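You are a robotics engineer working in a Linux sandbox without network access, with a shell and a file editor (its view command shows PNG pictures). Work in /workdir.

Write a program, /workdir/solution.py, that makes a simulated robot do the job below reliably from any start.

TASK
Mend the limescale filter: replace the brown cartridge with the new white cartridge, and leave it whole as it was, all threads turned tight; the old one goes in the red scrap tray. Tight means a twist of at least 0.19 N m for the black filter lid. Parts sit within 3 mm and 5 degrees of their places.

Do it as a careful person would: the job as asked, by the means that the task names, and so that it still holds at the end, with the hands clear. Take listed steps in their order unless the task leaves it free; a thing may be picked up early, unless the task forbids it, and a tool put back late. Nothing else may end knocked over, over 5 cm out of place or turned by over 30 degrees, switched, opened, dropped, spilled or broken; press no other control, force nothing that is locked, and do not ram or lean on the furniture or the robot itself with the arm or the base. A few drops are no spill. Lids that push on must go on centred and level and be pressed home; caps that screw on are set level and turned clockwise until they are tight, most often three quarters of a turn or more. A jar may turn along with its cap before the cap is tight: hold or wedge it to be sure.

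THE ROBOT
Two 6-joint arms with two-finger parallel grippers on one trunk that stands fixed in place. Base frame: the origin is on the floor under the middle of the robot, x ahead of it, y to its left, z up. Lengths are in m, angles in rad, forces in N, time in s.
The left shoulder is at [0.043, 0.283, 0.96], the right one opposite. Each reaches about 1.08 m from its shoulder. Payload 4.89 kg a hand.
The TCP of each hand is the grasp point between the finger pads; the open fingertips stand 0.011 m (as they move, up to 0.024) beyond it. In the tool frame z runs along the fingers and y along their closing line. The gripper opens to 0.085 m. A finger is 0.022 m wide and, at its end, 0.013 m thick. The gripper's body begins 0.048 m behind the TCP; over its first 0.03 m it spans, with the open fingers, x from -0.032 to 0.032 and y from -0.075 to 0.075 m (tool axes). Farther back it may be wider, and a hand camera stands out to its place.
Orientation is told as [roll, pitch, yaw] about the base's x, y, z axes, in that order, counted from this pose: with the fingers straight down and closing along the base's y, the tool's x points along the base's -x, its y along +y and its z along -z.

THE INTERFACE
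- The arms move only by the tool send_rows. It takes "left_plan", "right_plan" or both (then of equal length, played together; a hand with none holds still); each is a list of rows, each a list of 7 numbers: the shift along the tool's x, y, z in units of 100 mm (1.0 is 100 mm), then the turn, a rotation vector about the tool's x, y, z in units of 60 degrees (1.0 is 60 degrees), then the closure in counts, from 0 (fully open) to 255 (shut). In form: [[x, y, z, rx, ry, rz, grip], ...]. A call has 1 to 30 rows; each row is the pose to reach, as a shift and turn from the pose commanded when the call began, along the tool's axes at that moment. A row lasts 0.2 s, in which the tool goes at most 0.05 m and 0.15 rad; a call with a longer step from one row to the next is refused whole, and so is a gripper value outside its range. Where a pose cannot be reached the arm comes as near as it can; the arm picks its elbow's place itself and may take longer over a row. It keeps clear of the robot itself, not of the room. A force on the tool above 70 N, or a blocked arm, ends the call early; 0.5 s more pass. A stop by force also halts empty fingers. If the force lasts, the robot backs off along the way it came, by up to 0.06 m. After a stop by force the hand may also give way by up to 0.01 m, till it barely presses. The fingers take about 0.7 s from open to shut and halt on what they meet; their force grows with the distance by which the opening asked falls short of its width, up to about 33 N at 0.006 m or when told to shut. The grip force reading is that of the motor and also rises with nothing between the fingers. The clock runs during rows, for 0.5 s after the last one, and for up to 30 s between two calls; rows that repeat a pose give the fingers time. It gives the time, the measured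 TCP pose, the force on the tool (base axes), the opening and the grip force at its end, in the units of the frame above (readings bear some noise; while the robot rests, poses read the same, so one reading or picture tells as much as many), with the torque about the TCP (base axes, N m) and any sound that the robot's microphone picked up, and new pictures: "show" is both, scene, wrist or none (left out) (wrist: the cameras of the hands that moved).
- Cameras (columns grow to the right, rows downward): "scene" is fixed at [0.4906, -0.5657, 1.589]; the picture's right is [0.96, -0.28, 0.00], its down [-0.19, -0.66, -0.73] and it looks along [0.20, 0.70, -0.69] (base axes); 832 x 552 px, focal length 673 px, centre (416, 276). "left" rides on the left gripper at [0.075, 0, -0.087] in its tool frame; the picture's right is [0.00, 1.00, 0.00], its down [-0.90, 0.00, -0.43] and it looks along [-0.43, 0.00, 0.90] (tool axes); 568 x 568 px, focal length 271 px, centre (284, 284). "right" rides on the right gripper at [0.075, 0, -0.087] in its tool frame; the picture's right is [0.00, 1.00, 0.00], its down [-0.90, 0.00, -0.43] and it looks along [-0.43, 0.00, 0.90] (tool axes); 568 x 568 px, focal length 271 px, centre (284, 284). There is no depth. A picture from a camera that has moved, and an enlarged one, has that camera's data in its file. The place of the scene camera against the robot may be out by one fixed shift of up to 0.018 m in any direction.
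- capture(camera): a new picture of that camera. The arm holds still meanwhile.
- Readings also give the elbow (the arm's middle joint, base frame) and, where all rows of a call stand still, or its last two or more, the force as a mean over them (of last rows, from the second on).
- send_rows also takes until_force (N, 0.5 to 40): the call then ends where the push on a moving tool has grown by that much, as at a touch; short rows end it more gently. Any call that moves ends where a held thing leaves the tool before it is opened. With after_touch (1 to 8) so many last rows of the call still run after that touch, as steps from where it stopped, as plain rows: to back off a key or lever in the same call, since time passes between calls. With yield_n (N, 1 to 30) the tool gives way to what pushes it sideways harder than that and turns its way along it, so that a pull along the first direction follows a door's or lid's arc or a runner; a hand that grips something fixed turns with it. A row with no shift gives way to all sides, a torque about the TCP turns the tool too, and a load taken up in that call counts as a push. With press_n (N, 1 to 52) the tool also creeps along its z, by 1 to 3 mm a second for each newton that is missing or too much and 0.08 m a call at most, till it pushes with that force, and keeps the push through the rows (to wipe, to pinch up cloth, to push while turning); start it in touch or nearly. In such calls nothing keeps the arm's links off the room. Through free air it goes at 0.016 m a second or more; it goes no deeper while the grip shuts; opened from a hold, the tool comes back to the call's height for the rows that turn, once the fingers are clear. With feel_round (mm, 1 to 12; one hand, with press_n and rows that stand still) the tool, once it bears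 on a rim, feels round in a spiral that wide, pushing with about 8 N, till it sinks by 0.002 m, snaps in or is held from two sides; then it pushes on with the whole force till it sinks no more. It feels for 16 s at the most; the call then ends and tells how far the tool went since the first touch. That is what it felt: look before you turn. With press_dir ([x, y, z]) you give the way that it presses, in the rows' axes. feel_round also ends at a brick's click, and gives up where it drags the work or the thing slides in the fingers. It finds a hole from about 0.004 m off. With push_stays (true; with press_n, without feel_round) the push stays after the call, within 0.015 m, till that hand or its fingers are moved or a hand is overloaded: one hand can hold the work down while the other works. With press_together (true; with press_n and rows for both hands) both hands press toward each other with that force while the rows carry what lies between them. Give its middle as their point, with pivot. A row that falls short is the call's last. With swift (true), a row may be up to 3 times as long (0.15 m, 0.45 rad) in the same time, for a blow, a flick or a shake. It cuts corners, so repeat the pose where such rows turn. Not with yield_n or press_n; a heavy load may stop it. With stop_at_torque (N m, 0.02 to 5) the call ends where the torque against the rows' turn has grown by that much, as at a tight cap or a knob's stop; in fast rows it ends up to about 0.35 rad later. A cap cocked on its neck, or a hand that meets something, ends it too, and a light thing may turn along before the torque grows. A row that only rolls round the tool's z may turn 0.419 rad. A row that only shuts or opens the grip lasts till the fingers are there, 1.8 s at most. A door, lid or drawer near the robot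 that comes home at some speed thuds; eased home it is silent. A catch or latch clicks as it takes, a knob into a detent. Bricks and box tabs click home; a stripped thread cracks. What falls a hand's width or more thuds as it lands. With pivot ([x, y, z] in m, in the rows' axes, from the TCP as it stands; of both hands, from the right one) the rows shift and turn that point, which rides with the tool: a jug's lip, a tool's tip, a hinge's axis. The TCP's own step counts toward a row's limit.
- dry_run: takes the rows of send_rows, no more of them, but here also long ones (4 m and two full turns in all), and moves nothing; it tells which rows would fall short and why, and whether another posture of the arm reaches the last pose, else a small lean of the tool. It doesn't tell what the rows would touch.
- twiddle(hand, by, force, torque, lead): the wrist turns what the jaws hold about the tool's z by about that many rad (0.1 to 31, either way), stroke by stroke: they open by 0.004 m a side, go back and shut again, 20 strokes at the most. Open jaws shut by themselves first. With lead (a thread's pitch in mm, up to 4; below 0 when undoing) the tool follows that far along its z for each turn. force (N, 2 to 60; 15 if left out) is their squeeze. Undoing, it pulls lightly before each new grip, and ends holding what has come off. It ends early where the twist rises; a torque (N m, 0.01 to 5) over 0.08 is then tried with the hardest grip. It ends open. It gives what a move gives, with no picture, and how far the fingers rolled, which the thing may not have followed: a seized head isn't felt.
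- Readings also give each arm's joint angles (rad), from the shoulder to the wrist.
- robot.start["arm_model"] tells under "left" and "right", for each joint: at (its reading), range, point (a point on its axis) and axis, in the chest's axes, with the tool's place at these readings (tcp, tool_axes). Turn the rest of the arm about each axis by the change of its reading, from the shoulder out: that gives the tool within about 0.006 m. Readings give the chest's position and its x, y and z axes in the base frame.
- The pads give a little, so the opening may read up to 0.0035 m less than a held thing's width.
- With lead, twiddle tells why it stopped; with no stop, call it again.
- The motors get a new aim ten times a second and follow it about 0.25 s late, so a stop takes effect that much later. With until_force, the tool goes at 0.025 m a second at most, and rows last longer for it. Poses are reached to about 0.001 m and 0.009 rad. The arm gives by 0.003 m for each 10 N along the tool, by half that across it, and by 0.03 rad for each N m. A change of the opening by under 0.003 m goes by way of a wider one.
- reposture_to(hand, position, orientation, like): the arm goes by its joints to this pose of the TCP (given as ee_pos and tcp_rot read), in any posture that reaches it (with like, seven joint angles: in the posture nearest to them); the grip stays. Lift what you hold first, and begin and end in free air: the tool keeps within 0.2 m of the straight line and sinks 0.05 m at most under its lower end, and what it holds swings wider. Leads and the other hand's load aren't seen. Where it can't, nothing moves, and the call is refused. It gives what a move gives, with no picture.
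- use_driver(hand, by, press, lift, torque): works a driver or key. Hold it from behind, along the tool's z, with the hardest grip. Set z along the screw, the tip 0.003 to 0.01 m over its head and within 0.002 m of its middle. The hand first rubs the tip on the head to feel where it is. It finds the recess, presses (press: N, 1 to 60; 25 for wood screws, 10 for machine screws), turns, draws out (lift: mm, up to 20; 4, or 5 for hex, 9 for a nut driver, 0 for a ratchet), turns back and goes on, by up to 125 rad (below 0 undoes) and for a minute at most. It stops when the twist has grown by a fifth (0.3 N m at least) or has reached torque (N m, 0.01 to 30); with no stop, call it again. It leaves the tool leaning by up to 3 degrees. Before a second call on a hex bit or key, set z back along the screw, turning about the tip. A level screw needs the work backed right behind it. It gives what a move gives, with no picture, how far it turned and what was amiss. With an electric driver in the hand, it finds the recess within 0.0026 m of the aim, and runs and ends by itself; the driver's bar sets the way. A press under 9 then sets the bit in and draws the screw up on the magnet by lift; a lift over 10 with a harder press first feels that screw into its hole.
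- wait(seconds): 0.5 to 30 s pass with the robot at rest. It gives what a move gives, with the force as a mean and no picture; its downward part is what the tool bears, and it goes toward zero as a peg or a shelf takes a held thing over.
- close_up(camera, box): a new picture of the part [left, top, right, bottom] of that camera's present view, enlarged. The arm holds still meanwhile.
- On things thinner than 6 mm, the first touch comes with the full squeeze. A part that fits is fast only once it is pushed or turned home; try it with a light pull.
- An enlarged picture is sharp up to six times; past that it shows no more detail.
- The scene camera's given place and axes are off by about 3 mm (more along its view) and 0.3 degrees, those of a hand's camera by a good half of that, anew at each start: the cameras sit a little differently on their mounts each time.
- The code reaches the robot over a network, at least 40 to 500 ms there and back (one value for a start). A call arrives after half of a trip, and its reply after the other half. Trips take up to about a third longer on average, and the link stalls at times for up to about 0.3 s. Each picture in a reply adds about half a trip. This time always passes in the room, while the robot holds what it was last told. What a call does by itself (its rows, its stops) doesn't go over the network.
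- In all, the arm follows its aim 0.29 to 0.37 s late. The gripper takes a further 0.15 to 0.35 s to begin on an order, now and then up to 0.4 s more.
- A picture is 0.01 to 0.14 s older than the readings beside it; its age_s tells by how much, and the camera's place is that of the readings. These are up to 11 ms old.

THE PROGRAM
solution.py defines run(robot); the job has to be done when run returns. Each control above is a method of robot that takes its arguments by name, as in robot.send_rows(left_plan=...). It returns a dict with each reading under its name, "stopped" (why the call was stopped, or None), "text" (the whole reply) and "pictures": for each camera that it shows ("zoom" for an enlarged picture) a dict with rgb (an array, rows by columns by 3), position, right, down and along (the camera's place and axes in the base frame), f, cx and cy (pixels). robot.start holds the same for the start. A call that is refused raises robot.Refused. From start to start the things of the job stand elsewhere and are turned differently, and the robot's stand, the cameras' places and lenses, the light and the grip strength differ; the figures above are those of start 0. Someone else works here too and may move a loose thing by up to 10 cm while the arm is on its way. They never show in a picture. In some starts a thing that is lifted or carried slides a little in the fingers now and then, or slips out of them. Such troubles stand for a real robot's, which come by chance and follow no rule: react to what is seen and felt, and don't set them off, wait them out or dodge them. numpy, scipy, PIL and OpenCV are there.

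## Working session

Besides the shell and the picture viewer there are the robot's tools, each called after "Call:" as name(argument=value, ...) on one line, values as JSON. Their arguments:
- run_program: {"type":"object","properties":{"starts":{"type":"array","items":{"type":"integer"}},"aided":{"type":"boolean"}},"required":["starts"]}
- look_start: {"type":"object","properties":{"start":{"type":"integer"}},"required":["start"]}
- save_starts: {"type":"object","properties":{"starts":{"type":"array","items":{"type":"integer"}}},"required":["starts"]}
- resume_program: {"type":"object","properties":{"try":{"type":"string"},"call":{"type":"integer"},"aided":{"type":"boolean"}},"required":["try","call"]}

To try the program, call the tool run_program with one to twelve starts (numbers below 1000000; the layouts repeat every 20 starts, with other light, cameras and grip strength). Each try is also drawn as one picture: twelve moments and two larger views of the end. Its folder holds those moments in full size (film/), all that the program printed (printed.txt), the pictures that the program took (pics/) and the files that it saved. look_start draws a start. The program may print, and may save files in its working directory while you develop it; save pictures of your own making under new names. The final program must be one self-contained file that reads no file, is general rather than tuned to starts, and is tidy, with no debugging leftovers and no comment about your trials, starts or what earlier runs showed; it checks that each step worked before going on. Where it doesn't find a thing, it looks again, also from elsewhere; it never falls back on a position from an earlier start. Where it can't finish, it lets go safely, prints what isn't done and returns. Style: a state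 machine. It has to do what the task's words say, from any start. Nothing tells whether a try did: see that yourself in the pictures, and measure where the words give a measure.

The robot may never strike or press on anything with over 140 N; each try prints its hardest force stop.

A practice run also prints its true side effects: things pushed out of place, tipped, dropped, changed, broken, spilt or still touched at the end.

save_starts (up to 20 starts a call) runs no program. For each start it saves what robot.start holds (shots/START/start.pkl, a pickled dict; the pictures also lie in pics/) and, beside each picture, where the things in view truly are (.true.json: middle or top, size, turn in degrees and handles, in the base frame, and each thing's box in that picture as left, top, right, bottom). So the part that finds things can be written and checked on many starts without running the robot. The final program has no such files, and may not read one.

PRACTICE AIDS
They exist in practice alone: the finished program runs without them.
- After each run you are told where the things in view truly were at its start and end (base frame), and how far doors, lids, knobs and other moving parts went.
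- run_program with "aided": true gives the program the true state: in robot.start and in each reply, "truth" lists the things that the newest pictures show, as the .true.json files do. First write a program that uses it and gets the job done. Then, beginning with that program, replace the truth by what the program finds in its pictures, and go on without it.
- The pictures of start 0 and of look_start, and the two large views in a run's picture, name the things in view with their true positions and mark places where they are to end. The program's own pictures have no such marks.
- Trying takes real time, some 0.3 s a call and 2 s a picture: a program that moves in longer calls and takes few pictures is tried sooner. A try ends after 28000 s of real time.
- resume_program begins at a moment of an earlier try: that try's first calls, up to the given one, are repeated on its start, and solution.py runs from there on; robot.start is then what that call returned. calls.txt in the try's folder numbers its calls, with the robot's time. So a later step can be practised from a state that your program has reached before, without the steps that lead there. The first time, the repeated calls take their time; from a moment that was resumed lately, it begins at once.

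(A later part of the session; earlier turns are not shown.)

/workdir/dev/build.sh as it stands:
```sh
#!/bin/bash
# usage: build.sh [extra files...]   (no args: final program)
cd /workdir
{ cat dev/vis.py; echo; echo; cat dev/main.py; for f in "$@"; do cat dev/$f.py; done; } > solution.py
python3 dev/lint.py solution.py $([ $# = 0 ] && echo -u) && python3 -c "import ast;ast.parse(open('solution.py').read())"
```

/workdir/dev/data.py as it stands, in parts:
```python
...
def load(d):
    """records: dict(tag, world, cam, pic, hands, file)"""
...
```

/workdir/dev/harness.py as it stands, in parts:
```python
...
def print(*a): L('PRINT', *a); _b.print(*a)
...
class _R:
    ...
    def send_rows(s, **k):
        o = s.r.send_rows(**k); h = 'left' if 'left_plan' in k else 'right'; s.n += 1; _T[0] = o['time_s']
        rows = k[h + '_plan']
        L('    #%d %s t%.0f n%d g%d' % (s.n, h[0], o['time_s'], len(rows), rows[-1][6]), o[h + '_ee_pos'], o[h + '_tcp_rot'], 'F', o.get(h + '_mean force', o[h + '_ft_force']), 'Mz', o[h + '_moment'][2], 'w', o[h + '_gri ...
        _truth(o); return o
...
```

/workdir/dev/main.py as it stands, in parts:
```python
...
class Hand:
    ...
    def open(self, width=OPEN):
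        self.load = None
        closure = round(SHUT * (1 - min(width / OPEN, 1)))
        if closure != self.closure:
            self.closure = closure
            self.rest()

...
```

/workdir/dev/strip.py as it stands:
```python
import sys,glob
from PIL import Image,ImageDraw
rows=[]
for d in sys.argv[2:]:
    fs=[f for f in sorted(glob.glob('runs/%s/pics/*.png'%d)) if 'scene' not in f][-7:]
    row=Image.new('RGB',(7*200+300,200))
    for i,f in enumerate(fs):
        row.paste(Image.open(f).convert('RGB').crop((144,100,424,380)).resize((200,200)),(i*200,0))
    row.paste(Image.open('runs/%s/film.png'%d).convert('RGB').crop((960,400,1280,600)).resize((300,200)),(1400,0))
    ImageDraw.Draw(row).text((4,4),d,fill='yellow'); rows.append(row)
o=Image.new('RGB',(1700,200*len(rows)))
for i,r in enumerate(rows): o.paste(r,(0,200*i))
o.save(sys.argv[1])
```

View /tmp/chk1.png

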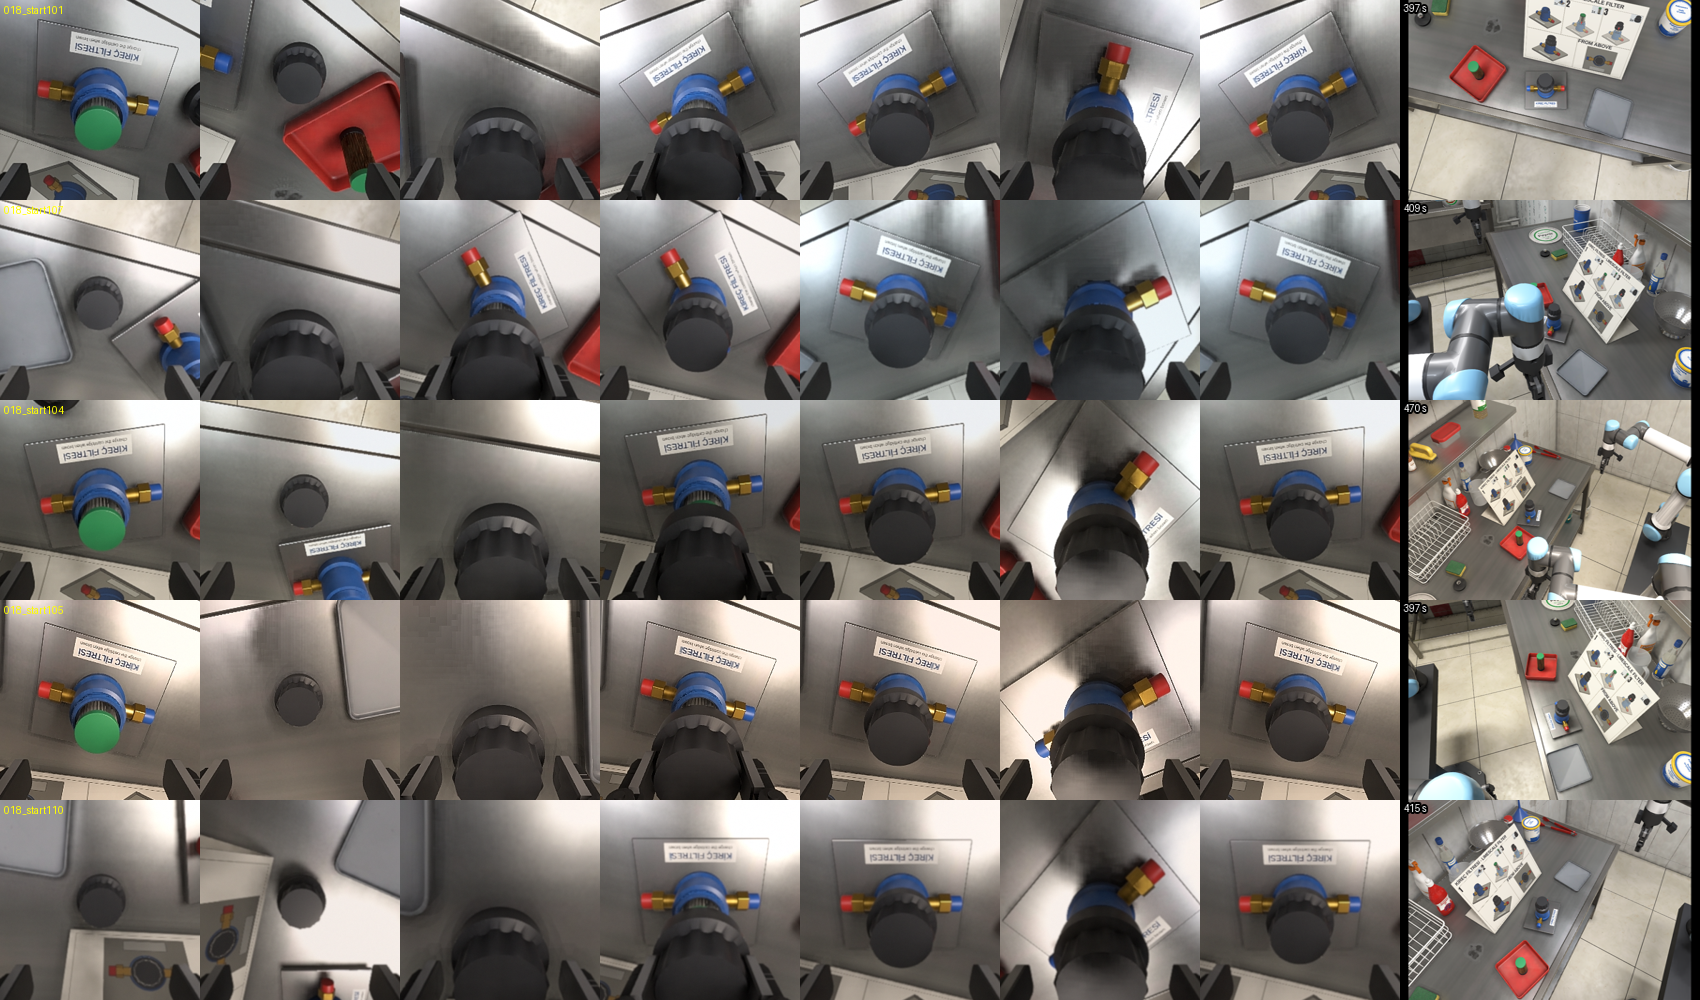

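Call:
run_program(starts=[112,113,114,115,116,117,118,119,5204,77310,431618,902345])

```text
start 112: the program ran to its end; ended at 410 s after 161 calls; force stops 0; side effects: none; picture: runs/019_start112/film.png
truly, at the start (base frame, m): limescale filter housing middle [0.714, -0.064, 0.887], turned -100.0 degrees; white cartridge middle [0.749, -0.204, 0.887], turned -36.0 degrees; black filter lid middle [0.714, -0.064, 0.942], turned -100.0 degrees; filter scrap top [0.753, 0.177, 0.844], turned -70.0 degrees; red scrap tray middle [0.753, 0.177, 0.857], turned -70.0 degrees; small grey tray middle [0.742, -0.394, 0.846], turned -108.0 degrees
truly, at the end (base frame, m): limescale filter housing middle [0.714, -0.064, 0.887], turned -100.0 degrees; white cartridge middle [0.715, -0.065, 0.912], turned -24.0 degrees; black filter lid middle [0.714, -0.064, 0.942], turned 171.0 degrees; brown cartridge middle [0.751, 0.181, 0.891], turned -81.0 degrees; filter scrap top [0.753, 0.177, 0.844], turned -70.0 degrees; small grey tray middle [0.742, -0.394, 0.846], turned -108.0 degrees
FIT_LID: the hand met something on its way down
Done: cartridge replaced, lid tight, old cartridge in the tray.

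start 113: the program ran to its end; ended at 413 s after 142 calls; force stops 0; side effects: none; picture: runs/019_start113/film.png
truly, at the start (base frame, m): limescale filter housing middle [0.817, -0.063, 0.887], turned -62.0 degrees; white cartridge middle [0.807, -0.328, 0.891], turned -104.0 degrees; black filter lid middle [0.817, -0.063, 0.942], turned -62.0 degrees; filter scrap top [0.75, 0.229, 0.844], turned -77.0 degrees; red scrap tray middle [0.75, 0.229, 0.857], turned -77.0 degrees; small grey tray middle [0.81, -0.298, 0.846], turned -89.0 degrees
truly, at the end (base frame, m): limescale filter housing middle [0.817, -0.063, 0.887], turned -62.0 degrees; white cartridge middle [0.817, -0.064, 0.912], turned -85.0 degrees; black filter lid middle [0.817, -0.063, 0.942], turned -149.0 degrees; brown cartridge middle [0.743, 0.228, 0.891], turned -42.0 degrees; red scrap tray middle [0.75, 0.229, 0.857], turned -77.0 degrees
Done: cartridge replaced, lid tight, old cartridge in the tray.

start 114: the program ran to its end; ended at 413 s after 146 calls; force stops 0; side effects: none; picture: runs/019_start114/film.png
truly, at the start (base frame, m): limescale filter housing middle [0.816, -0.092, 0.887], turned -85.0 degrees; white cartridge middle [0.785, -0.315, 0.891], turned -150.0 degrees; black filter lid middle [0.816, -0.092, 0.942], turned -85.0 degrees; filter scrap top [0.882, 0.116, 0.844], turned -89.0 degrees; small grey tray middle [0.826, -0.356, 0.846], turned -82.0 degrees
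truly, at the end (base frame, m): limescale filter housing middle [0.816, -0.092, 0.887], turned -85.0 degrees; white cartridge middle [0.816, -0.092, 0.912], turned -134.0 degrees; black filter lid middle [0.816, -0.092, 0.942], turned 157.0 degrees; brown cartridge middle [0.871, 0.107, 0.891], turned -72.0 degrees; filter scrap top [0.882, 0.116, 0.844], turned -89.0 degrees
Done: cartridge replaced, lid tight, old cartridge in the tray.

start 115: the program ran to its end; ended at 361 s after 141 calls; force stops 0; side effects: none; picture: runs/019_start115/film.png
truly, at the start (base frame, m): limescale filter housing middle [0.75, -0.029, 0.887], turned -46.0 degrees; white cartridge middle [0.713, -0.242, 0.891], turned 49.0 degrees; black filter lid middle [0.75, -0.029, 0.942], turned -46.0 degrees; filter scrap top [0.779, 0.208, 0.844], turned -84.0 degrees; small grey tray middle [0.762, -0.283, 0.846], turned -98.0 degrees; red scrap tray middle [0.779, 0.208, 0.857], turned -84.0 degrees
truly, at the end (base frame, m): limescale filter housing middle [0.75, -0.029, 0.887], turned -46.0 degrees; white cartridge middle [0.75, -0.028, 0.912], turned 65.0 degrees; black filter lid middle [0.75, -0.029, 0.942], turned -132.0 degrees; brown cartridge middle [0.776, 0.21, 0.891], turned -28.0 degrees; filter scrap top [0.779, 0.208, 0.844], turned -84.0 degrees; small grey tray middle [0.762, -0.283, 0.846], turned -98.0 degrees
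Done: cartridge replaced, lid tight, old cartridge in the tray.

start 116: the program ran to its end; ended at 422 s after 166 calls; force stops 0; side effects: none; picture: runs/019_start116/film.png
truly, at the start (base frame, m): limescale filter housing middle [0.784, 0.005, 0.887], turned -103.0 degrees; white cartridge middle [0.688, -0.27, 0.891], turned -11.0 degrees; black filter lid middle [0.784, 0.005, 0.942], turned -103.0 degrees; filter scrap top [0.747, 0.261, 0.844], turned -87.0 degrees; red scrap tray middle [0.747, 0.261, 0.857], turned -87.0 degrees; small grey tray middle [0.713, -0.212, 0.846], turned -84.0 degrees
truly, at the end (base frame, m): limescale filter housing middle [0.784, 0.005, 0.887], turned -103.0 degrees; black filter lid middle [0.784, 0.005, 0.942], turned 174.0 degrees; brown cartridge middle [0.743, 0.262, 0.891], turned -83.0 degrees; filter scrap top [0.747, 0.261, 0.844], turned -87.0 degrees; red scrap tray middle [0.747, 0.261, 0.857], turned -87.0 degrees; small grey tray middle [0.713, -0.212, 0.846], turned -84.0 degrees
FIT_LID: the black lid has moved
Done: cartridge replaced, lid tight, old cartridge in the tray.

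start 117: the program ran to its end; ended at 411 s after 155 calls; force stops 0; side effects: none; picture: runs/019_start117/film.png
truly, at the start (base frame, m): limescale filter housing middle [0.747, 0.024, 0.887], turned -35.0 degrees; white cartridge middle [0.835, -0.254, 0.891], turned -21.0 degrees; black filter lid middle [0.747, 0.024, 0.942], turned -35.0 degrees; filter scrap top [0.81, 0.275, 0.844], turned -80.0 degrees; red scrap tray middle [0.81, 0.275, 0.857], turned -80.0 degrees
truly, at the end (base frame, m): limescale filter housing middle [0.747, 0.024, 0.887], turned -35.0 degrees; black filter lid middle [0.747, 0.024, 0.942], turned -126.0 degrees; brown cartridge middle [0.802, 0.274, 0.891], turned -15.0 degrees; filter scrap top [0.81, 0.275, 0.844], turned -80.0 degrees; small grey tray middle [0.778, -0.256, 0.846], turned -87.0 degrees
truly, parts that move: bucket handle turns from 93 (shut) to -93 (open) degrees: 93 at the start, 93 to 93 on the way, 93 at the end
FIT_LID: the hand met something on its way down
Done: cartridge replaced, lid tight, old cartridge in the tray.

start 118: the program ran to its end; ended at 397 s after 141 calls; force stops 0; side effects: none; picture: runs/019_start118/film.png
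truly, at the start (base frame, m): limescale filter housing middle [0.823, 0.053, 0.887], turned -42.0 degrees; white cartridge middle [0.821, -0.196, 0.891], turned -42.0 degrees; black filter lid middle [0.823, 0.053, 0.942], turned -42.0 degrees; filter scrap top [0.811, 0.301, 0.844], turned -69.0 degrees; small grey tray middle [0.782, -0.221, 0.846], turned -98.0 degrees
truly, at the end (base frame, m): limescale filter housing middle [0.823, 0.053, 0.887], turned -42.0 degrees; black filter lid middle [0.823, 0.053, 0.942], turned -130.0 degrees; brown cartridge middle [0.808, 0.301, 0.891], turned -24.0 degrees; filter scrap top [0.811, 0.301, 0.844], turned -69.0 degrees
Done: cartridge replaced, lid tight, old cartridge in the tray.

start 119: the program ran to its end; ended at 408 s after 138 calls; force stops 0; side effects: none; picture: runs/019_start119/film.png
truly, at the start (base frame, m): limescale filter housing middle [0.841, -0.059, 0.887], turned -53.0 degrees; white cartridge middle [0.809, -0.328, 0.891], turned -41.0 degrees; black filter lid middle [0.841, -0.059, 0.942], turned -53.0 degrees; filter scrap top [0.79, 0.189, 0.844], turned -113.0 degrees; red scrap tray middle [0.79, 0.189, 0.857], turned -113.0 degrees; small grey tray middle [0.835, -0.3, 0.846], turned -95.0 degrees
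truly, at the end (base frame, m): limescale filter housing middle [0.841, -0.059, 0.887], turned -53.0 degrees; white cartridge middle [0.841, -0.06, 0.912], turned -22.0 degrees; black filter lid middle [0.841, -0.059, 0.942], turned -171.0 degrees; brown cartridge middle [0.787, 0.19, 0.891], turned -37.0 degrees; filter scrap top [0.79, 0.189, 0.844], turned -113.0 degrees
Done: cartridge replaced, lid tight, old cartridge in the tray.

start 5204: the program ran to its end; ended at 411 s after 154 calls; force stops 0; side effects: none; picture: runs/019_start5204/film.png
truly, at the start (base frame, m): limescale filter housing middle [0.873, -0.103, 0.887], turned -70.0 degrees; white cartridge middle [0.8, -0.461, 0.891], turned -133.0 degrees; black filter lid middle [0.873, -0.103, 0.942], turned -70.0 degrees; filter scrap top [0.827, 0.121, 0.844], turned -99.0 degrees; red scrap tray middle [0.827, 0.121, 0.857], turned -99.0 degrees
truly, at the end (base frame, m): limescale filter housing middle [0.873, -0.103, 0.887], turned -70.0 degrees; white cartridge middle [0.874, -0.103, 0.912], turned -105.0 degrees; black filter lid middle [0.873, -0.103, 0.942], turned 147.0 degrees; brown cartridge middle [0.822, 0.108, 0.891], turned -56.0 degrees; filter scrap top [0.827, 0.121, 0.844], turned -99.0 degrees; small grey tray middle [0.786, -0.426, 0.846], turned -92.0 degrees
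UNSCREW: the part slipped out of the fingers
Done: cartridge replaced, lid tight, old cartridge in the tray.

start 77310: the program ran to its end; ended at 374 s after 143 calls; force stops 0; side effects: none; picture: runs/019_start77310/film.png
truly, at the start (base frame, m): limescale filter housing middle [0.79, -0.07, 0.887], turned -74.0 degrees; white cartridge middle [0.745, -0.42, 0.891], turned 125.0 degrees; black filter lid middle [0.79, -0.07, 0.942], turned -74.0 degrees; filter scrap top [0.736, 0.188, 0.844], turned -107.0 degrees; red scrap tray middle [0.736, 0.188, 0.857], turned -107.0 degrees
truly, at the end (base frame, m): limescale filter housing middle [0.79, -0.071, 0.887], turned -74.0 degrees; white cartridge middle [0.791, -0.07, 0.912], turned 153.0 degrees; black filter lid middle [0.79, -0.071, 0.942], turned -165.0 degrees; brown cartridge middle [0.732, 0.188, 0.891], turned -56.0 degrees; filter scrap top [0.736, 0.188, 0.844], turned -107.0 degrees; small grey tray middle [0.768, -0.37, 0.846], turned -97.0 degrees; red scrap tray middle [0.736, 0.188, 0.857], turned -107.0 degrees
Done: cartridge replaced, lid tight, old cartridge in the tray.

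start 431618: the program ran to its end; ended at 376 s after 149 calls; force stops 0; side effects: none; picture: runs/019_start431618/film.png
truly, at the start (base frame, m): limescale filter housing middle [0.823, 0.053, 0.887], turned -42.0 degrees; white cartridge middle [0.821, -0.196, 0.891], turned -42.0 degrees; black filter lid middle [0.823, 0.053, 0.942], turned -42.0 degrees; filter scrap top [0.811, 0.301, 0.844], turned -69.0 degrees
truly, at the end (base frame, m): limescale filter housing middle [0.823, 0.053, 0.887], turned -42.0 degrees; black filter lid middle [0.823, 0.053, 0.942], turned -136.0 degrees; brown cartridge middle [0.808, 0.3, 0.891], turned -24.0 degrees; filter scrap top [0.811, 0.301, 0.844], turned -69.0 degrees; red scrap tray middle [0.811, 0.301, 0.857], turned -69.0 degrees
Done: cartridge replaced, lid tight, old cartridge in the tray.

start 902345: the program ran to its end; ended at 444 s after 157 calls; force stops 0; side effects: none; picture: runs/019_start902345/film.png
truly, at the start (base frame, m): limescale filter housing middle [0.807, -0.045, 0.887], turned -88.0 degrees; white cartridge middle [0.733, -0.292, 0.891], turned 128.0 degrees; black filter lid middle [0.807, -0.045, 0.942], turned -88.0 degrees; filter scrap top [0.792, 0.283, 0.844], turned -110.0 degrees; small grey tray middle [0.768, -0.264, 0.846], turned -87.0 degrees; red scrap tray middle [0.792, 0.283, 0.857], turned -110.0 degrees
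truly, at the end (base frame, m): limescale filter housing middle [0.807, -0.046, 0.887], turned -88.0 degrees; white cartridge middle [0.807, -0.046, 0.912], turned 145.0 degrees; black filter lid middle [0.807, -0.046, 0.942], turned -179.0 degrees; brown cartridge middle [0.789, 0.283, 0.891], turned -65.0 degrees; filter scrap top [0.792, 0.283, 0.844], turned -110.0 degrees; small grey tray middle [0.768, -0.264, 0.846], turned -87.0 degrees; red scrap tray middle [0.792, 0.283, 0.857], turned -110.0 degrees
FIT_LID: the black lid has moved
Done: cartridge replaced, lid tight, old cartridge in the tray.
```

```bash
cd /workdir; cat > dev/strip2.py <<'E'
import sys,glob,json
from PIL import Image,ImageDraw
rows=[]
N=12
for d in sys.argv[2:]:
    fs=[f for f in sorted(glob.glob('runs/%s/pics/*.png'%d)) if 'scene' not in f][-N-2:-2]
    row=Image.new('RGB',(6*284,2*284))
    for i,f in enumerate(fs):
        im=Image.open(f).convert('RGB').resize((284,284)); j=json.load(open(f[:-4]+'.json'))
        ImageDraw.Draw(im).text((4,270),d[4:]+' '+f.split('/')[-1][:5]+' '+str([round(x,3) for x in j['position']]),fill='yellow')
        row.paste(im,(i%6*284,i//6*284))
    rows.append(row)
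o=Image.new('RGB',(6*284,568*len(rows)))
for i,r in enumerate(rows): o.paste(r,(0,568*i))
o.save(sys.argv[1])
E
python3 dev/strip2.py /tmp/chk2.png 019_start112 019_start117; grep -v "send_rows$" runs/019_start112/calls.txt | head -20 | cut -c1-200
```

```text
(no output)
```

View /tmp/chk2.png

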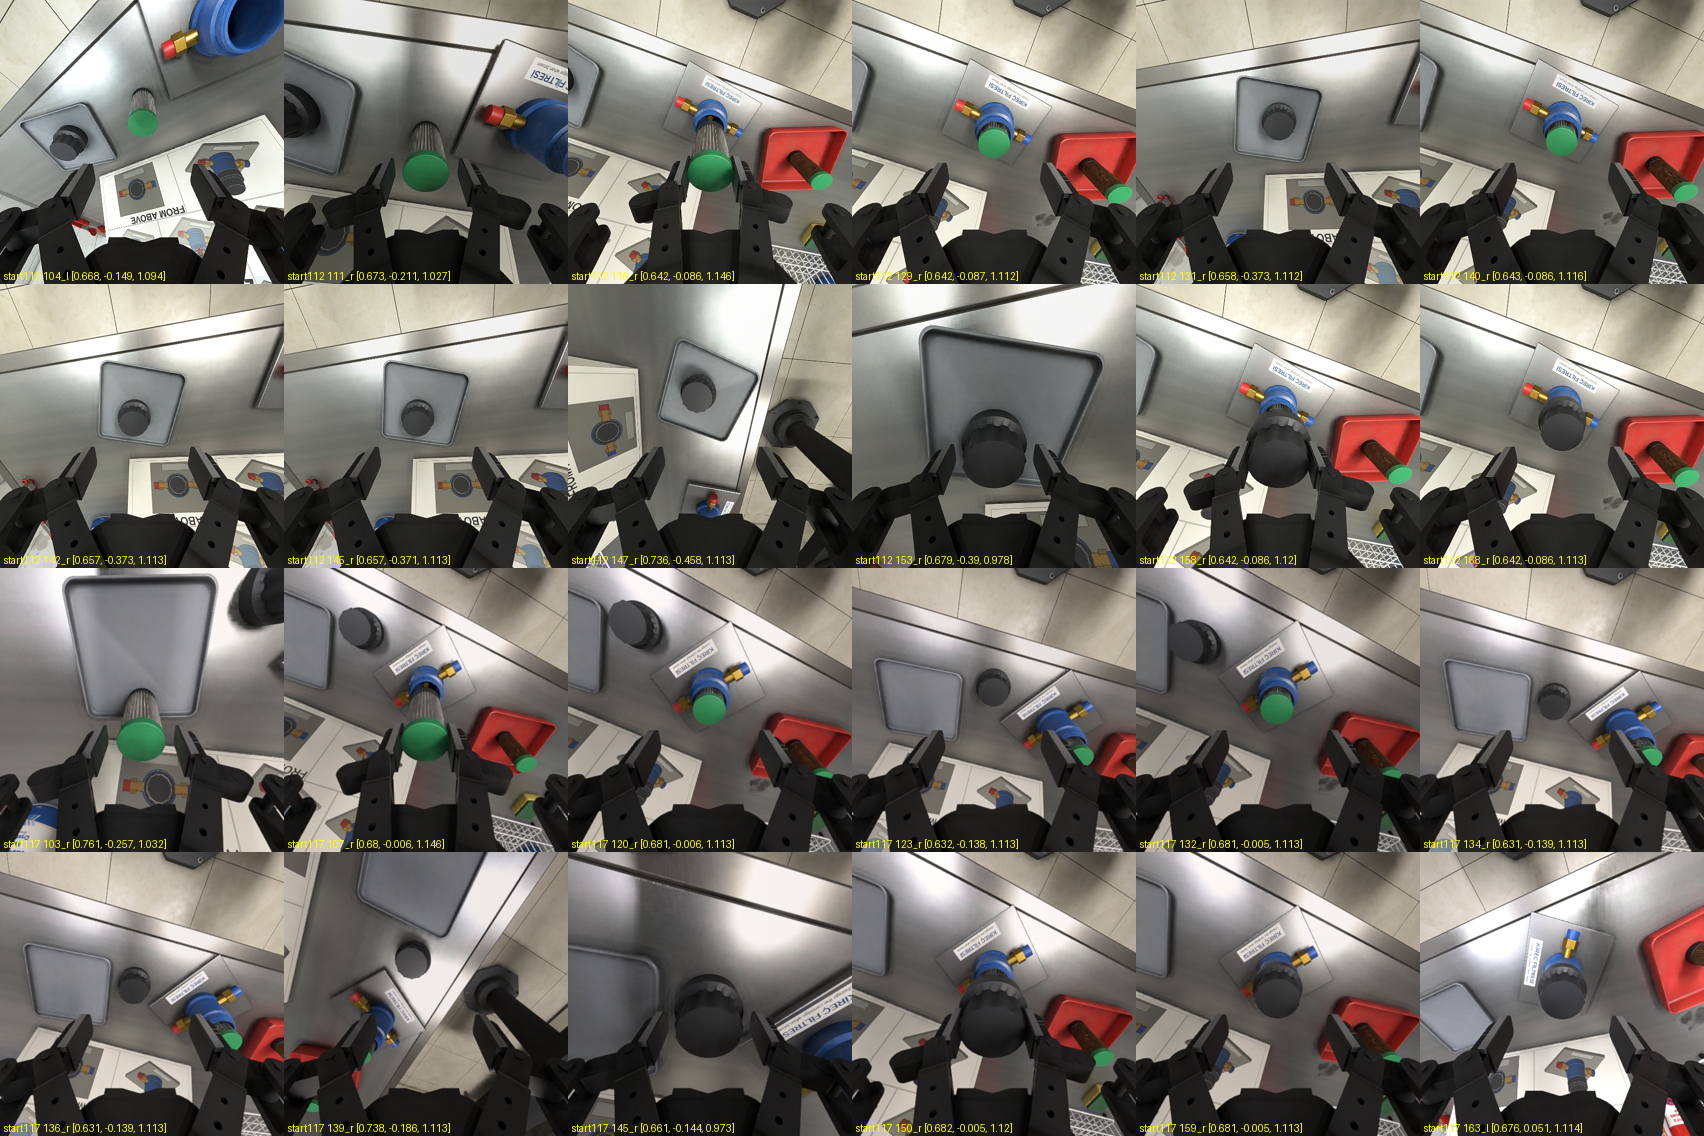

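```bash
cd /workdir; cp solution.py dev/final.py; for s in 019_start117 019_start5204 018_start103; do echo $s; tail -9 runs/$s/calls.txt | tr '\n' ';'; echo; done
cat > solution.py <<'E'
import numpy as np
def run(robot):
    s = robot.start
    print({k: s[k] for k in s if k.endswith(('ee_pos', 'grip_width'))})
    h = min(('left', 'right'), key=lambda h: s[h + '_ee_pos'][2] if h + '_ee_pos' in s else 9)
    go = lambda rz, g, n=3, show='none': robot.send_rows(**{h + '_plan': [[0, 0, 0, 0, 0, rz * 3 / np.pi, g]] * n}, show=show)
    def say(tag, o):
        lid = [t['yaw'] for t in o.get('truth', []) if 'filter lid' in t['name']]
        print(tag, 'hand', round(np.degrees(o[h + '_tcp_rot'][2]), 1), 'Mz', o[h + '_moment'][2], 'lid', lid)
    say('open', go(0, 0, 1, 'wrist')); say('shut', go(0, 255, 1, 'wrist'))
    for i in range(7): say('cw', go(0.012, 255, 3, 'wrist'))
E
```

```text
019_start117
147 392.0 s send_rows;148 393.4 s send_rows;149 394.8 s send_rows;150 396.4 s send_rows;151 398.6 s send_rows;152 400.0 s send_rows;153 404.8 s send_rows;154 405.9 s send_rows;155 411.0 s send_rows;
019_start5204
146 392.3 s send_rows;147 393.7 s send_rows;148 395.1 s send_rows;149 396.6 s send_rows;150 398.6 s send_rows;151 400.0 s send_rows;152 404.9 s send_rows;153 405.9 s send_rows;154 411.2 s send_rows;
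018_start103
148 362.1 s send_rows;149 363.5 s send_rows;150 364.8 s send_rows;151 366.3 s send_rows;152 368.2 s send_rows;153 369.5 s send_rows;154 374.6 s send_rows;155 375.5 s send_rows;156 380.5 s send_rows;
```

Call:
resume_program(try="019_start117", call=150, aided=true)

```text
start 117: the program ran to its end; ended at 405 s after 9 calls; force stops 0; side effects: filter new is still touched; picture: runs/020_start117/film.png
truly, at the start (base frame, m): limescale filter housing middle [0.747, 0.024, 0.887], turned -35.0 degrees; white cartridge middle [0.835, -0.254, 0.891], turned -21.0 degrees; black filter lid middle [0.747, 0.024, 0.942], turned -35.0 degrees; filter scrap top [0.81, 0.275, 0.844], turned -80.0 degrees; red scrap tray middle [0.81, 0.275, 0.857], turned -80.0 degrees
truly, at the end (base frame, m): limescale filter housing middle [0.747, 0.024, 0.887], turned -35.0 degrees; white cartridge middle [0.748, 0.025, 0.913], turned -22.0 degrees; black filter lid middle [0.731, -0.128, 0.865], turned -139.0 degrees; red scrap tray middle [0.81, 0.275, 0.857], turned -80.0 degrees; limescale filter leaflet middle [1.018, -0.13, 0.973], turned -95.0 degrees; small grey tray middle [0.778, -0.256, 0.846], turned -87.0 degrees
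truly, parts that move: bucket handle turns from 93 (shut) to -93 (open) degrees: 93 at the start, 93 to 93 on the way, 93 at the end
{'left_ee_pos': [0.7464, 0.025, 0.9689], 'left_grip_width': 0.0739, 'right_ee_pos': [0.4982, -0.4191, 1.1905], 'right_grip_width': 0.0853}
open hand -164.3 Mz 0.0 lid [-139.0]
shut hand -164.3 Mz 0.02 lid [-139.0]
cw hand -164.8 Mz -0.01 lid [-139.0]
cw hand -165.3 Mz -0.02 lid [-139.0]
cw hand -166.0 Mz 0.02 lid [-139.0]
cw hand -166.5 Mz 0.02 lid [-139.0]
cw hand -167.4 Mz -0.04 lid [-139.0]
cw hand -167.8 Mz 0.0 lid [-139.0]
cw hand -168.8 Mz 0.04 lid [-139.0]
```

Call:
resume_program(try="018_start103", call=151, aided=true)

```text
start 103: the program ran to its end; ended at 377 s after 9 calls; force stops 0; side effects: filter lid is still touched; picture: runs/021_start103/film.png
truly, at the start (base frame, m): limescale filter housing middle [0.779, -0.057, 0.887], turned -69.0 degrees; white cartridge middle [0.799, -0.31, 0.891], turned -114.0 degrees; black filter lid middle [0.779, -0.057, 0.942], turned -69.0 degrees; filter scrap top [0.767, 0.205, 0.844], turned -111.0 degrees; small grey tray middle [0.767, -0.317, 0.846], turned -125.0 degrees; red scrap tray middle [0.767, 0.205, 0.857], turned -111.0 degrees
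truly, at the end (base frame, m): limescale filter housing middle [0.779, -0.057, 0.887], turned -69.0 degrees; white cartridge middle [0.778, -0.057, 0.912], turned -95.0 degrees; black filter lid middle [0.779, -0.057, 0.942], turned -172.0 degrees; brown cartridge middle [0.766, 0.211, 0.891], turned -51.0 degrees; filter scrap top [0.767, 0.205, 0.844], turned -111.0 degrees; limescale filter leaflet middle [1.018, -0.086, 0.973], turned -86.0 degrees; small grey tray middle [0.767, -0.317, 0.846], turned -125.0 degrees; red scrap tray middle [0.767, 0.205, 0.857], turned -111.0 degrees; measuring jug middle [1.21, -0.02, 0.912], turned -90.0 degrees
{'left_ee_pos': [0.501, 0.4204, 1.1513], 'left_grip_width': 0.0853, 'right_ee_pos': [0.7786, -0.0576, 0.9643], 'right_grip_width': 0.0733}
open hand -116.9 Mz 0.0 lid [-168.0]
shut hand -116.9 Mz 0.0 lid [-168.0]
cw hand -116.9 Mz 0.23 lid [-168.0]
cw hand -117.5 Mz 0.33 lid [-169.0]
cw hand -118.3 Mz 0.3 lid [-170.0]
cw hand -119.0 Mz 0.35 lid [-170.0]
cw hand -119.4 Mz 0.37 lid [-171.0]
cw hand -120.4 Mz 0.34 lid [-172.0]
cw hand -120.8 Mz 0.34 lid [-172.0]
```

Call:
resume_program(try="019_start119", call=133, aided=true)

```text
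start 119: the program ran to its end; ended at 402 s after 9 calls; force stops 0; side effects: filter lid is still touched; picture: runs/022_start119/film.png
truly, at the start (base frame, m): limescale filter housing middle [0.841, -0.059, 0.887], turned -53.0 degrees; white cartridge middle [0.809, -0.328, 0.891], turned -41.0 degrees; black filter lid middle [0.841, -0.059, 0.942], turned -53.0 degrees; filter scrap top [0.79, 0.189, 0.844], turned -113.0 degrees; red scrap tray middle [0.79, 0.189, 0.857], turned -113.0 degrees; small grey tray middle [0.835, -0.3, 0.846], turned -95.0 degrees
truly, at the end (base frame, m): limescale filter housing middle [0.841, -0.059, 0.887], turned -53.0 degrees; white cartridge middle [0.841, -0.06, 0.912], turned -22.0 degrees; black filter lid middle [0.841, -0.059, 0.942], turned -175.0 degrees; brown cartridge middle [0.787, 0.19, 0.891], turned -37.0 degrees; filter scrap top [0.79, 0.189, 0.844], turned -113.0 degrees; limescale filter leaflet middle [1.07, -0.086, 0.973], turned -89.0 degrees; small grey tray middle [0.835, -0.3, 0.846], turned -95.0 degrees; red scrap tray middle [0.79, 0.189, 0.857], turned -113.0 degrees; measuring jug middle [1.26, 0.03, 0.912], turned -90.0 degrees
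truly, parts that move: bucket handle turns from 93 (shut) to -93 (open) degrees: 93 at the start, 93 to 93 on the way, 93 at the end
{'left_ee_pos': [0.5004, 0.4195, 1.1499], 'left_grip_width': 0.0851, 'right_ee_pos': [0.8403, -0.0597, 0.9651], 'right_grip_width': 0.0738}
open hand -113.2 Mz 0.02 lid [-171.0]
shut hand -113.2 Mz -0.02 lid [-171.0]
cw hand -113.7 Mz 0.27 lid [-172.0]
cw hand -114.2 Mz 0.28 lid [-172.0]
cw hand -114.7 Mz 0.3 lid [-173.0]
cw hand -115.6 Mz 0.35 lid [-173.0]
cw hand -116.1 Mz 0.31 lid [-174.0]
cw hand -117.0 Mz 0.32 lid [-175.0]
cw hand -117.5 Mz 0.33 lid [-175.0]
```

```bash
cd /workdir; dev/build.sh >/dev/null; md5sum solution.py dev/final.py runs/019_start117/solution.py; python3 dev/strip.py /tmp/chk3.png 019_start116 019_start118 019_start431618 019_start5204 019_start902345
```

```text
4ee0793cbd907e0a8f545143e7939733  solution.py
4ee0793cbd907e0a8f545143e7939733  dev/final.py
4ee0793cbd907e0a8f545143e7939733  runs/019_start117/solution.py
```

View /tmp/chk3.png

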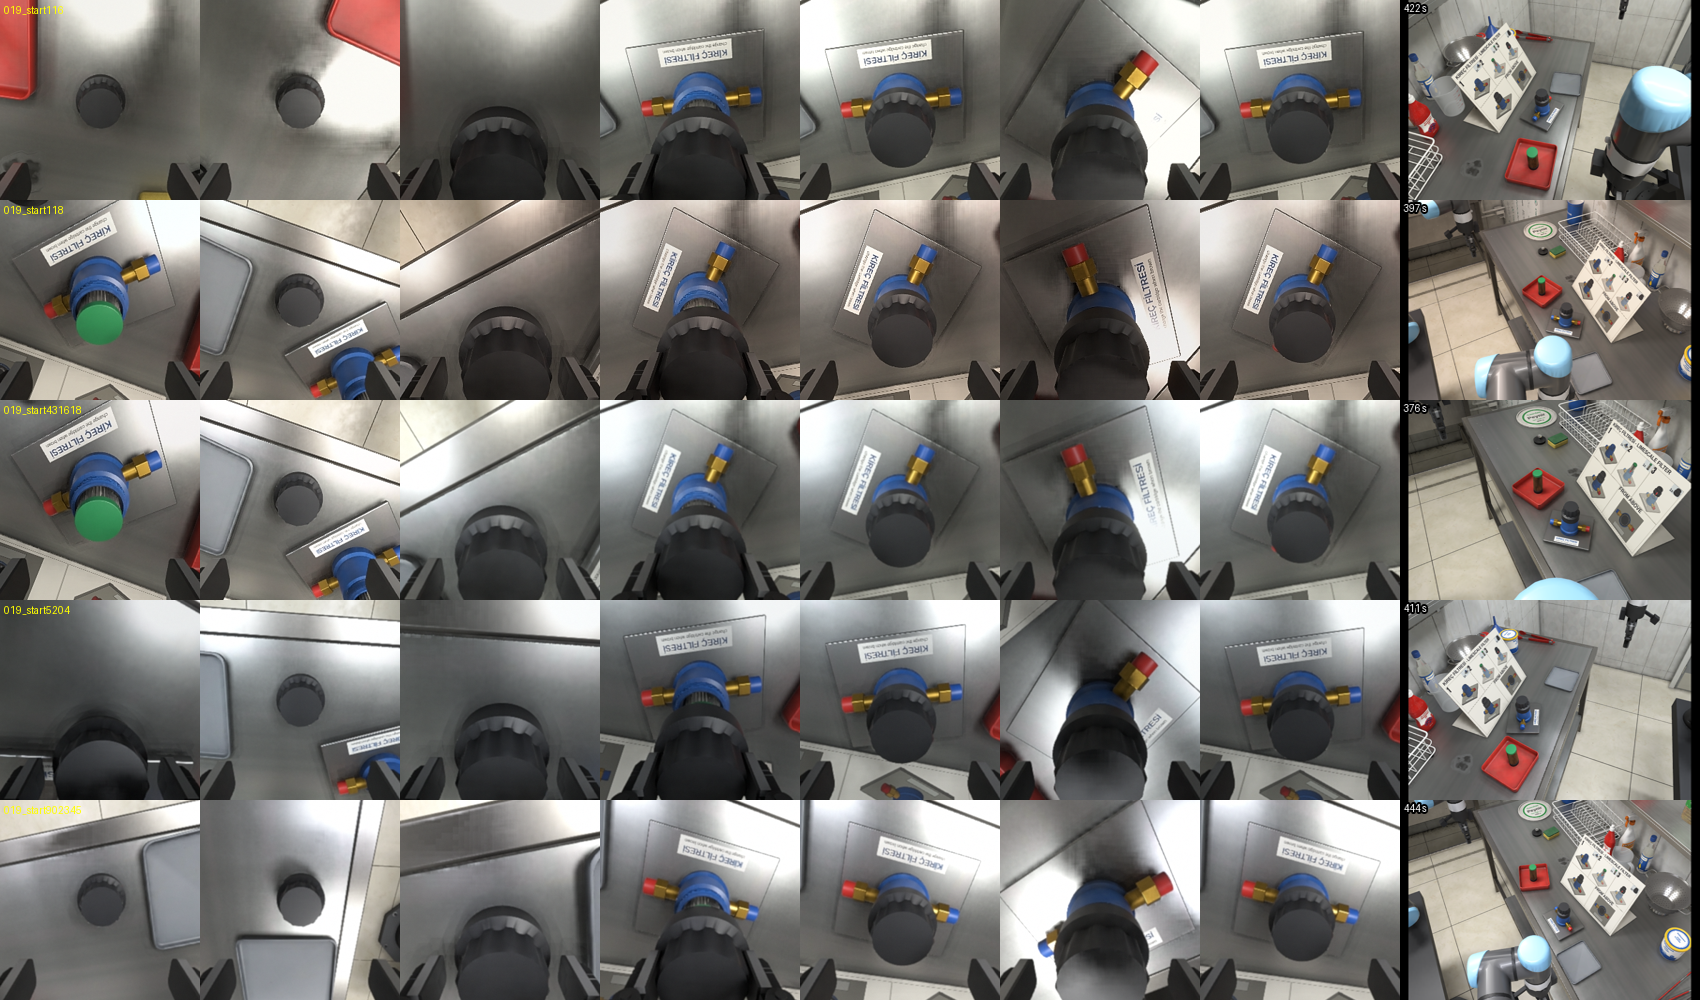

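Call:
run_program(starts=[2001,13562,48123,90406,150747,260088,333909,471233,580014,642875,799536,918297])

```text
start 2001: the program ran to its end; ended at 386 s after 147 calls; force stops 0; side effects: none; picture: runs/023_start2001/film.png
truly, at the start (base frame, m): limescale filter housing middle [0.8, 0.045, 0.887], turned -77.0 degrees; white cartridge middle [0.793, -0.193, 0.891], turned 9.0 degrees; black filter lid middle [0.8, 0.045, 0.942], turned -77.0 degrees; filter scrap top [0.8, 0.329, 0.844], turned -113.0 degrees; red scrap tray middle [0.8, 0.329, 0.857], turned -113.0 degrees; small grey tray middle [0.765, -0.221, 0.846], turned -97.0 degrees
truly, at the end (base frame, m): limescale filter housing middle [0.8, 0.045, 0.887], turned -77.0 degrees; black filter lid middle [0.8, 0.045, 0.942], turned -171.0 degrees; brown cartridge middle [0.796, 0.326, 0.891], turned -57.0 degrees; red scrap tray middle [0.8, 0.329, 0.857], turned -113.0 degrees
Done: cartridge replaced, lid tight, old cartridge in the tray.

start 13562: the program ran to its end; ended at 433 s after 163 calls; force stops 0; side effects: none; picture: runs/023_start13562/film.png
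truly, at the start (base frame, m): limescale filter housing middle [0.813, -0.061, 0.887], turned -110.0 degrees; white cartridge middle [0.733, -0.365, 0.891], turned -32.0 degrees; black filter lid middle [0.813, -0.061, 0.942], turned -110.0 degrees; filter scrap top [0.793, 0.176, 0.844], turned -85.0 degrees; small grey tray middle [0.787, -0.358, 0.846], turned -101.0 degrees; red scrap tray middle [0.793, 0.176, 0.857], turned -85.0 degrees
truly, at the end (base frame, m): limescale filter housing middle [0.812, -0.061, 0.887], turned -109.0 degrees; white cartridge middle [0.813, -0.061, 0.912], turned -10.0 degrees; black filter lid middle [0.812, -0.061, 0.942], turned 157.0 degrees; brown cartridge middle [0.785, 0.175, 0.891], turned -94.0 degrees; filter scrap top [0.793, 0.176, 0.844], turned -85.0 degrees; small grey tray middle [0.787, -0.358, 0.846], turned -101.0 degrees
FIT_LID: the hand met something on its way down
Done: cartridge replaced, lid tight, old cartridge in the tray.

start 48123: the program ran to its end; ended at 397 s after 156 calls; force stops 0; side effects: none; picture: runs/023_start48123/film.png
truly, at the start (base frame, m): limescale filter housing middle [0.779, -0.057, 0.887], turned -69.0 degrees; white cartridge middle [0.799, -0.31, 0.891], turned -114.0 degrees; black filter lid middle [0.779, -0.057, 0.942], turned -69.0 degrees; filter scrap top [0.767, 0.205, 0.844], turned -111.0 degrees; red scrap tray middle [0.767, 0.205, 0.857], turned -111.0 degrees; small grey tray middle [0.767, -0.317, 0.846], turned -125.0 degrees
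truly, at the end (base frame, m): limescale filter housing middle [0.779, -0.057, 0.887], turned -69.0 degrees; white cartridge middle [0.779, -0.058, 0.912], turned -95.0 degrees; black filter lid middle [0.779, -0.057, 0.942], turned -163.0 degrees; brown cartridge middle [0.765, 0.208, 0.891], turned -50.0 degrees; filter scrap top [0.767, 0.205, 0.844], turned -111.0 degrees; small grey tray middle [0.767, -0.317, 0.846], turned -125.0 degrees
FIT_LID: the hand met something on its way down
Done: cartridge replaced, lid tight, old cartridge in the tray.

start 90406: the program ran to its end; ended at 511 s after 173 calls; force stops 0; side effects: none; picture: runs/023_start90406/film.png
truly, at the start (base frame, m): limescale filter housing middle [0.751, -0.005, 0.887], turned -141.0 degrees; white cartridge middle [0.746, -0.239, 0.891], turned -52.0 degrees; black filter lid middle [0.751, -0.005, 0.942], turned -141.0 degrees; filter scrap top [0.744, 0.278, 0.844], turned -97.0 degrees; small grey tray middle [0.752, -0.279, 0.846], turned -76.0 degrees; red scrap tray middle [0.744, 0.278, 0.857], turned -97.0 degrees
truly, at the end (base frame, m): limescale filter housing middle [0.751, -0.005, 0.887], turned -141.0 degrees; white cartridge middle [0.751, -0.005, 0.912], turned -34.0 degrees; black filter lid middle [0.751, -0.005, 0.942], turned 97.0 degrees; red scrap tray middle [0.744, 0.278, 0.857], turned -97.0 degrees; small grey tray middle [0.752, -0.279, 0.846], turned -76.0 degrees
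FIT_LID: the part slipped out of the fingers
FIT_LID: the black lid has moved
Done: cartridge replaced, lid tight, old cartridge in the tray.

start 150747: the program ran to its end; ended at 392 s after 143 calls; force stops 0; side effects: none; picture: runs/023_start150747/film.png
truly, at the start (base frame, m): limescale filter housing middle [0.745, 0.019, 0.887], turned -129.0 degrees; white cartridge middle [0.812, -0.224, 0.891], turned 149.0 degrees; black filter lid middle [0.745, 0.019, 0.942], turned -129.0 degrees; filter scrap top [0.719, 0.242, 0.844], turned -94.0 degrees; small grey tray middle [0.764, -0.247, 0.846], turned -65.0 degrees; red scrap tray middle [0.719, 0.242, 0.857], turned -94.0 degrees
truly, at the end (base frame, m): limescale filter housing middle [0.745, 0.019, 0.887], turned -128.0 degrees; black filter lid middle [0.745, 0.019, 0.942], turned 138.0 degrees; brown cartridge middle [0.717, 0.241, 0.891], turned -106.0 degrees; filter scrap top [0.719, 0.242, 0.844], turned -94.0 degrees; red scrap tray middle [0.719, 0.242, 0.857], turned -94.0 degrees; small grey tray middle [0.764, -0.247, 0.846], turned -65.0 degrees
Done: cartridge replaced, lid tight, old cartridge in the tray.

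start 260088: the program ran to its end; ended at 395 s after 139 calls; force stops 0; side effects: none; picture: runs/023_start260088/film.png
truly, at the start (base frame, m): limescale filter housing middle [0.833, -0.037, 0.887], turned -65.0 degrees; white cartridge middle [0.687, -0.148, 0.887], turned 74.0 degrees; black filter lid middle [0.833, -0.037, 0.942], turned -65.0 degrees; filter scrap top [0.784, 0.237, 0.844], turned -95.0 degrees; red scrap tray middle [0.784, 0.237, 0.857], turned -95.0 degrees
truly, at the end (base frame, m): limescale filter housing middle [0.833, -0.037, 0.887], turned -65.0 degrees; white cartridge middle [0.834, -0.038, 0.912], turned 79.0 degrees; black filter lid middle [0.833, -0.037, 0.942], turned -154.0 degrees; brown cartridge middle [0.783, 0.238, 0.891], turned -47.0 degrees; filter scrap top [0.784, 0.237, 0.844], turned -95.0 degrees
Done: cartridge replaced, lid tight, old cartridge in the tray.

start 333909: the program ran to its end; ended at 441 s after 152 calls; force stops 0; side effects: none; picture: runs/023_start333909/film.png
truly, at the start (base frame, m): limescale filter housing middle [0.799, -0.012, 0.887], turned -76.0 degrees; white cartridge middle [0.717, -0.317, 0.891], turned -168.0 degrees; black filter lid middle [0.799, -0.012, 0.942], turned -76.0 degrees; filter scrap top [0.752, 0.275, 0.844], turned -63.0 degrees; red scrap tray middle [0.752, 0.275, 0.857], turned -63.0 degrees; small grey tray middle [0.742, -0.285, 0.846], turned -76.0 degrees
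truly, at the end (base frame, m): limescale filter housing middle [0.799, -0.012, 0.887], turned -76.0 degrees; white cartridge middle [0.799, -0.011, 0.912], turned -145.0 degrees; black filter lid middle [0.799, -0.012, 0.942], turned -169.0 degrees; small grey tray middle [0.742, -0.285, 0.846], turned -76.0 degrees; red scrap tray middle [0.752, 0.275, 0.857], turned -63.0 degrees
Done: cartridge replaced, lid tight, old cartridge in the tray.

start 471233: the program ran to its end; ended at 361 s after 139 calls; force stops 0; side effects: none; picture: runs/023_start471233/film.png
truly, at the start (base frame, m): limescale filter housing middle [0.817, -0.063, 0.887], turned -62.0 degrees; white cartridge middle [0.807, -0.328, 0.891], turned -104.0 degrees; black filter lid middle [0.817, -0.063, 0.942], turned -62.0 degrees; filter scrap top [0.75, 0.229, 0.844], turned -77.0 degrees
truly, at the end (base frame, m): limescale filter housing middle [0.817, -0.063, 0.887], turned -62.0 degrees; white cartridge middle [0.816, -0.063, 0.912], turned -85.0 degrees; black filter lid middle [0.817, -0.063, 0.942], turned -144.0 degrees; brown cartridge middle [0.742, 0.228, 0.891], turned -46.0 degrees; red scrap tray middle [0.75, 0.229, 0.857], turned -77.0 degrees
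Done: cartridge replaced, lid tight, old cartridge in the tray.

start 580014: the program ran to its end; ended at 414 s after 151 calls; force stops 0; side effects: none; picture: runs/023_start580014/film.png
truly, at the start (base frame, m): limescale filter housing middle [0.816, -0.092, 0.887], turned -85.0 degrees; white cartridge middle [0.785, -0.315, 0.891], turned -150.0 degrees; black filter lid middle [0.816, -0.092, 0.942], turned -85.0 degrees; filter scrap top [0.882, 0.116, 0.844], turned -89.0 degrees; red scrap tray middle [0.882, 0.116, 0.857], turned -89.0 degrees
truly, at the end (base frame, m): limescale filter housing middle [0.816, -0.092, 0.887], turned -85.0 degrees; white cartridge middle [0.816, -0.093, 0.912], turned -133.0 degrees; black filter lid middle [0.816, -0.092, 0.942], turned 158.0 degrees; brown cartridge middle [0.872, 0.104, 0.891], turned -72.0 degrees; filter scrap top [0.882, 0.116, 0.844], turned -89.0 degrees
Done: cartridge replaced, lid tight, old cartridge in the tray.

start 642875: the program ran to its end; ended at 368 s after 142 calls; force stops 0; side effects: none; picture: runs/023_start642875/film.png
truly, at the start (base frame, m): limescale filter housing middle [0.75, -0.029, 0.887], turned -46.0 degrees; white cartridge middle [0.713, -0.242, 0.891], turned 49.0 degrees; black filter lid middle [0.75, -0.029, 0.942], turned -46.0 degrees; filter scrap top [0.779, 0.208, 0.844], turned -84.0 degrees; red scrap tray middle [0.779, 0.208, 0.857], turned -84.0 degrees; small grey tray middle [0.762, -0.283, 0.846], turned -98.0 degrees
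truly, at the end (base frame, m): limescale filter housing middle [0.75, -0.029, 0.887], turned -46.0 degrees; white cartridge middle [0.75, -0.029, 0.912], turned 65.0 degrees; black filter lid middle [0.75, -0.029, 0.942], turned -137.0 degrees; brown cartridge middle [0.776, 0.208, 0.891], turned -28.0 degrees; filter scrap top [0.779, 0.208, 0.844], turned -84.0 degrees; small grey tray middle [0.762, -0.283, 0.846], turned -98.0 degrees
Done: cartridge replaced, lid tight, old cartridge in the tray.

start 799536: the program ran to its end; ended at 408 s after 153 calls; force stops 0; side effects: none; picture: runs/023_start799536/film.png
truly, at the start (base frame, m): limescale filter housing middle [0.784, 0.005, 0.887], turned -103.0 degrees; white cartridge middle [0.688, -0.27, 0.891], turned -11.0 degrees; black filter lid middle [0.784, 0.005, 0.942], turned -103.0 degrees; filter scrap top [0.747, 0.261, 0.844], turned -87.0 degrees; small grey tray middle [0.713, -0.212, 0.846], turned -84.0 degrees; red scrap tray middle [0.747, 0.261, 0.857], turned -87.0 degrees
truly, at the end (base frame, m): limescale filter housing middle [0.784, 0.005, 0.887], turned -103.0 degrees; black filter lid middle [0.784, 0.005, 0.942], turned 107.0 degrees; brown cartridge middle [0.743, 0.261, 0.891], turned -85.0 degrees; red scrap tray middle [0.747, 0.261, 0.857], turned -87.0 degrees; small grey tray middle [0.713, -0.212, 0.846], turned -84.0 degrees
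FIT_LID: the hand met something on its way down
Done: cartridge replaced, lid tight, old cartridge in the tray.

start 918297: the program ran to its end; ended at 438 s after 150 calls; force stops 0; side effects: none; picture: runs/023_start918297/film.png
truly, at the start (base frame, m): limescale filter housing middle [0.747, 0.024, 0.887], turned -35.0 degrees; white cartridge middle [0.835, -0.254, 0.891], turned -21.0 degrees; black filter lid middle [0.747, 0.024, 0.942], turned -35.0 degrees; filter scrap top [0.81, 0.275, 0.844], turned -80.0 degrees; red scrap tray middle [0.81, 0.275, 0.857], turned -80.0 degrees
truly, at the end (base frame, m): limescale filter housing middle [0.747, 0.024, 0.887], turned -35.0 degrees; black filter lid middle [0.747, 0.024, 0.942], turned -115.0 degrees; brown cartridge middle [0.802, 0.273, 0.891], turned -14.0 degrees; filter scrap top [0.81, 0.275, 0.844], turned -80.0 degrees; small grey tray middle [0.778, -0.256, 0.846], turned -87.0 degrees
Done: cartridge replaced, lid tight, old cartridge in the tray.
```

```bash
cd /workdir; python3 - <<'E'
import glob
from PIL import Image,ImageDraw
ds=['90406','333909']
o=Image.new('RGB',(1280,1200))
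for i,d in enumerate(ds):
    im=Image.open('runs/023_start%s/film.png'%d).convert('RGB').crop((0,400,1280,1000)); ImageDraw.Draw(im).text((60,4),d,fill='yellow'); o.paste(im,(0,600*i))
o.save('/tmp/chk4.png')
E
python3 dev/strip2.py /tmp/chk5.png 023_start13562 023_start48123 023_start799536;  python3 dev/strip.py /tmp/chk6.png 023_start2001 023_start150747 023_start918297 023_start90406 023_start333909
```

```text
(no output)
```

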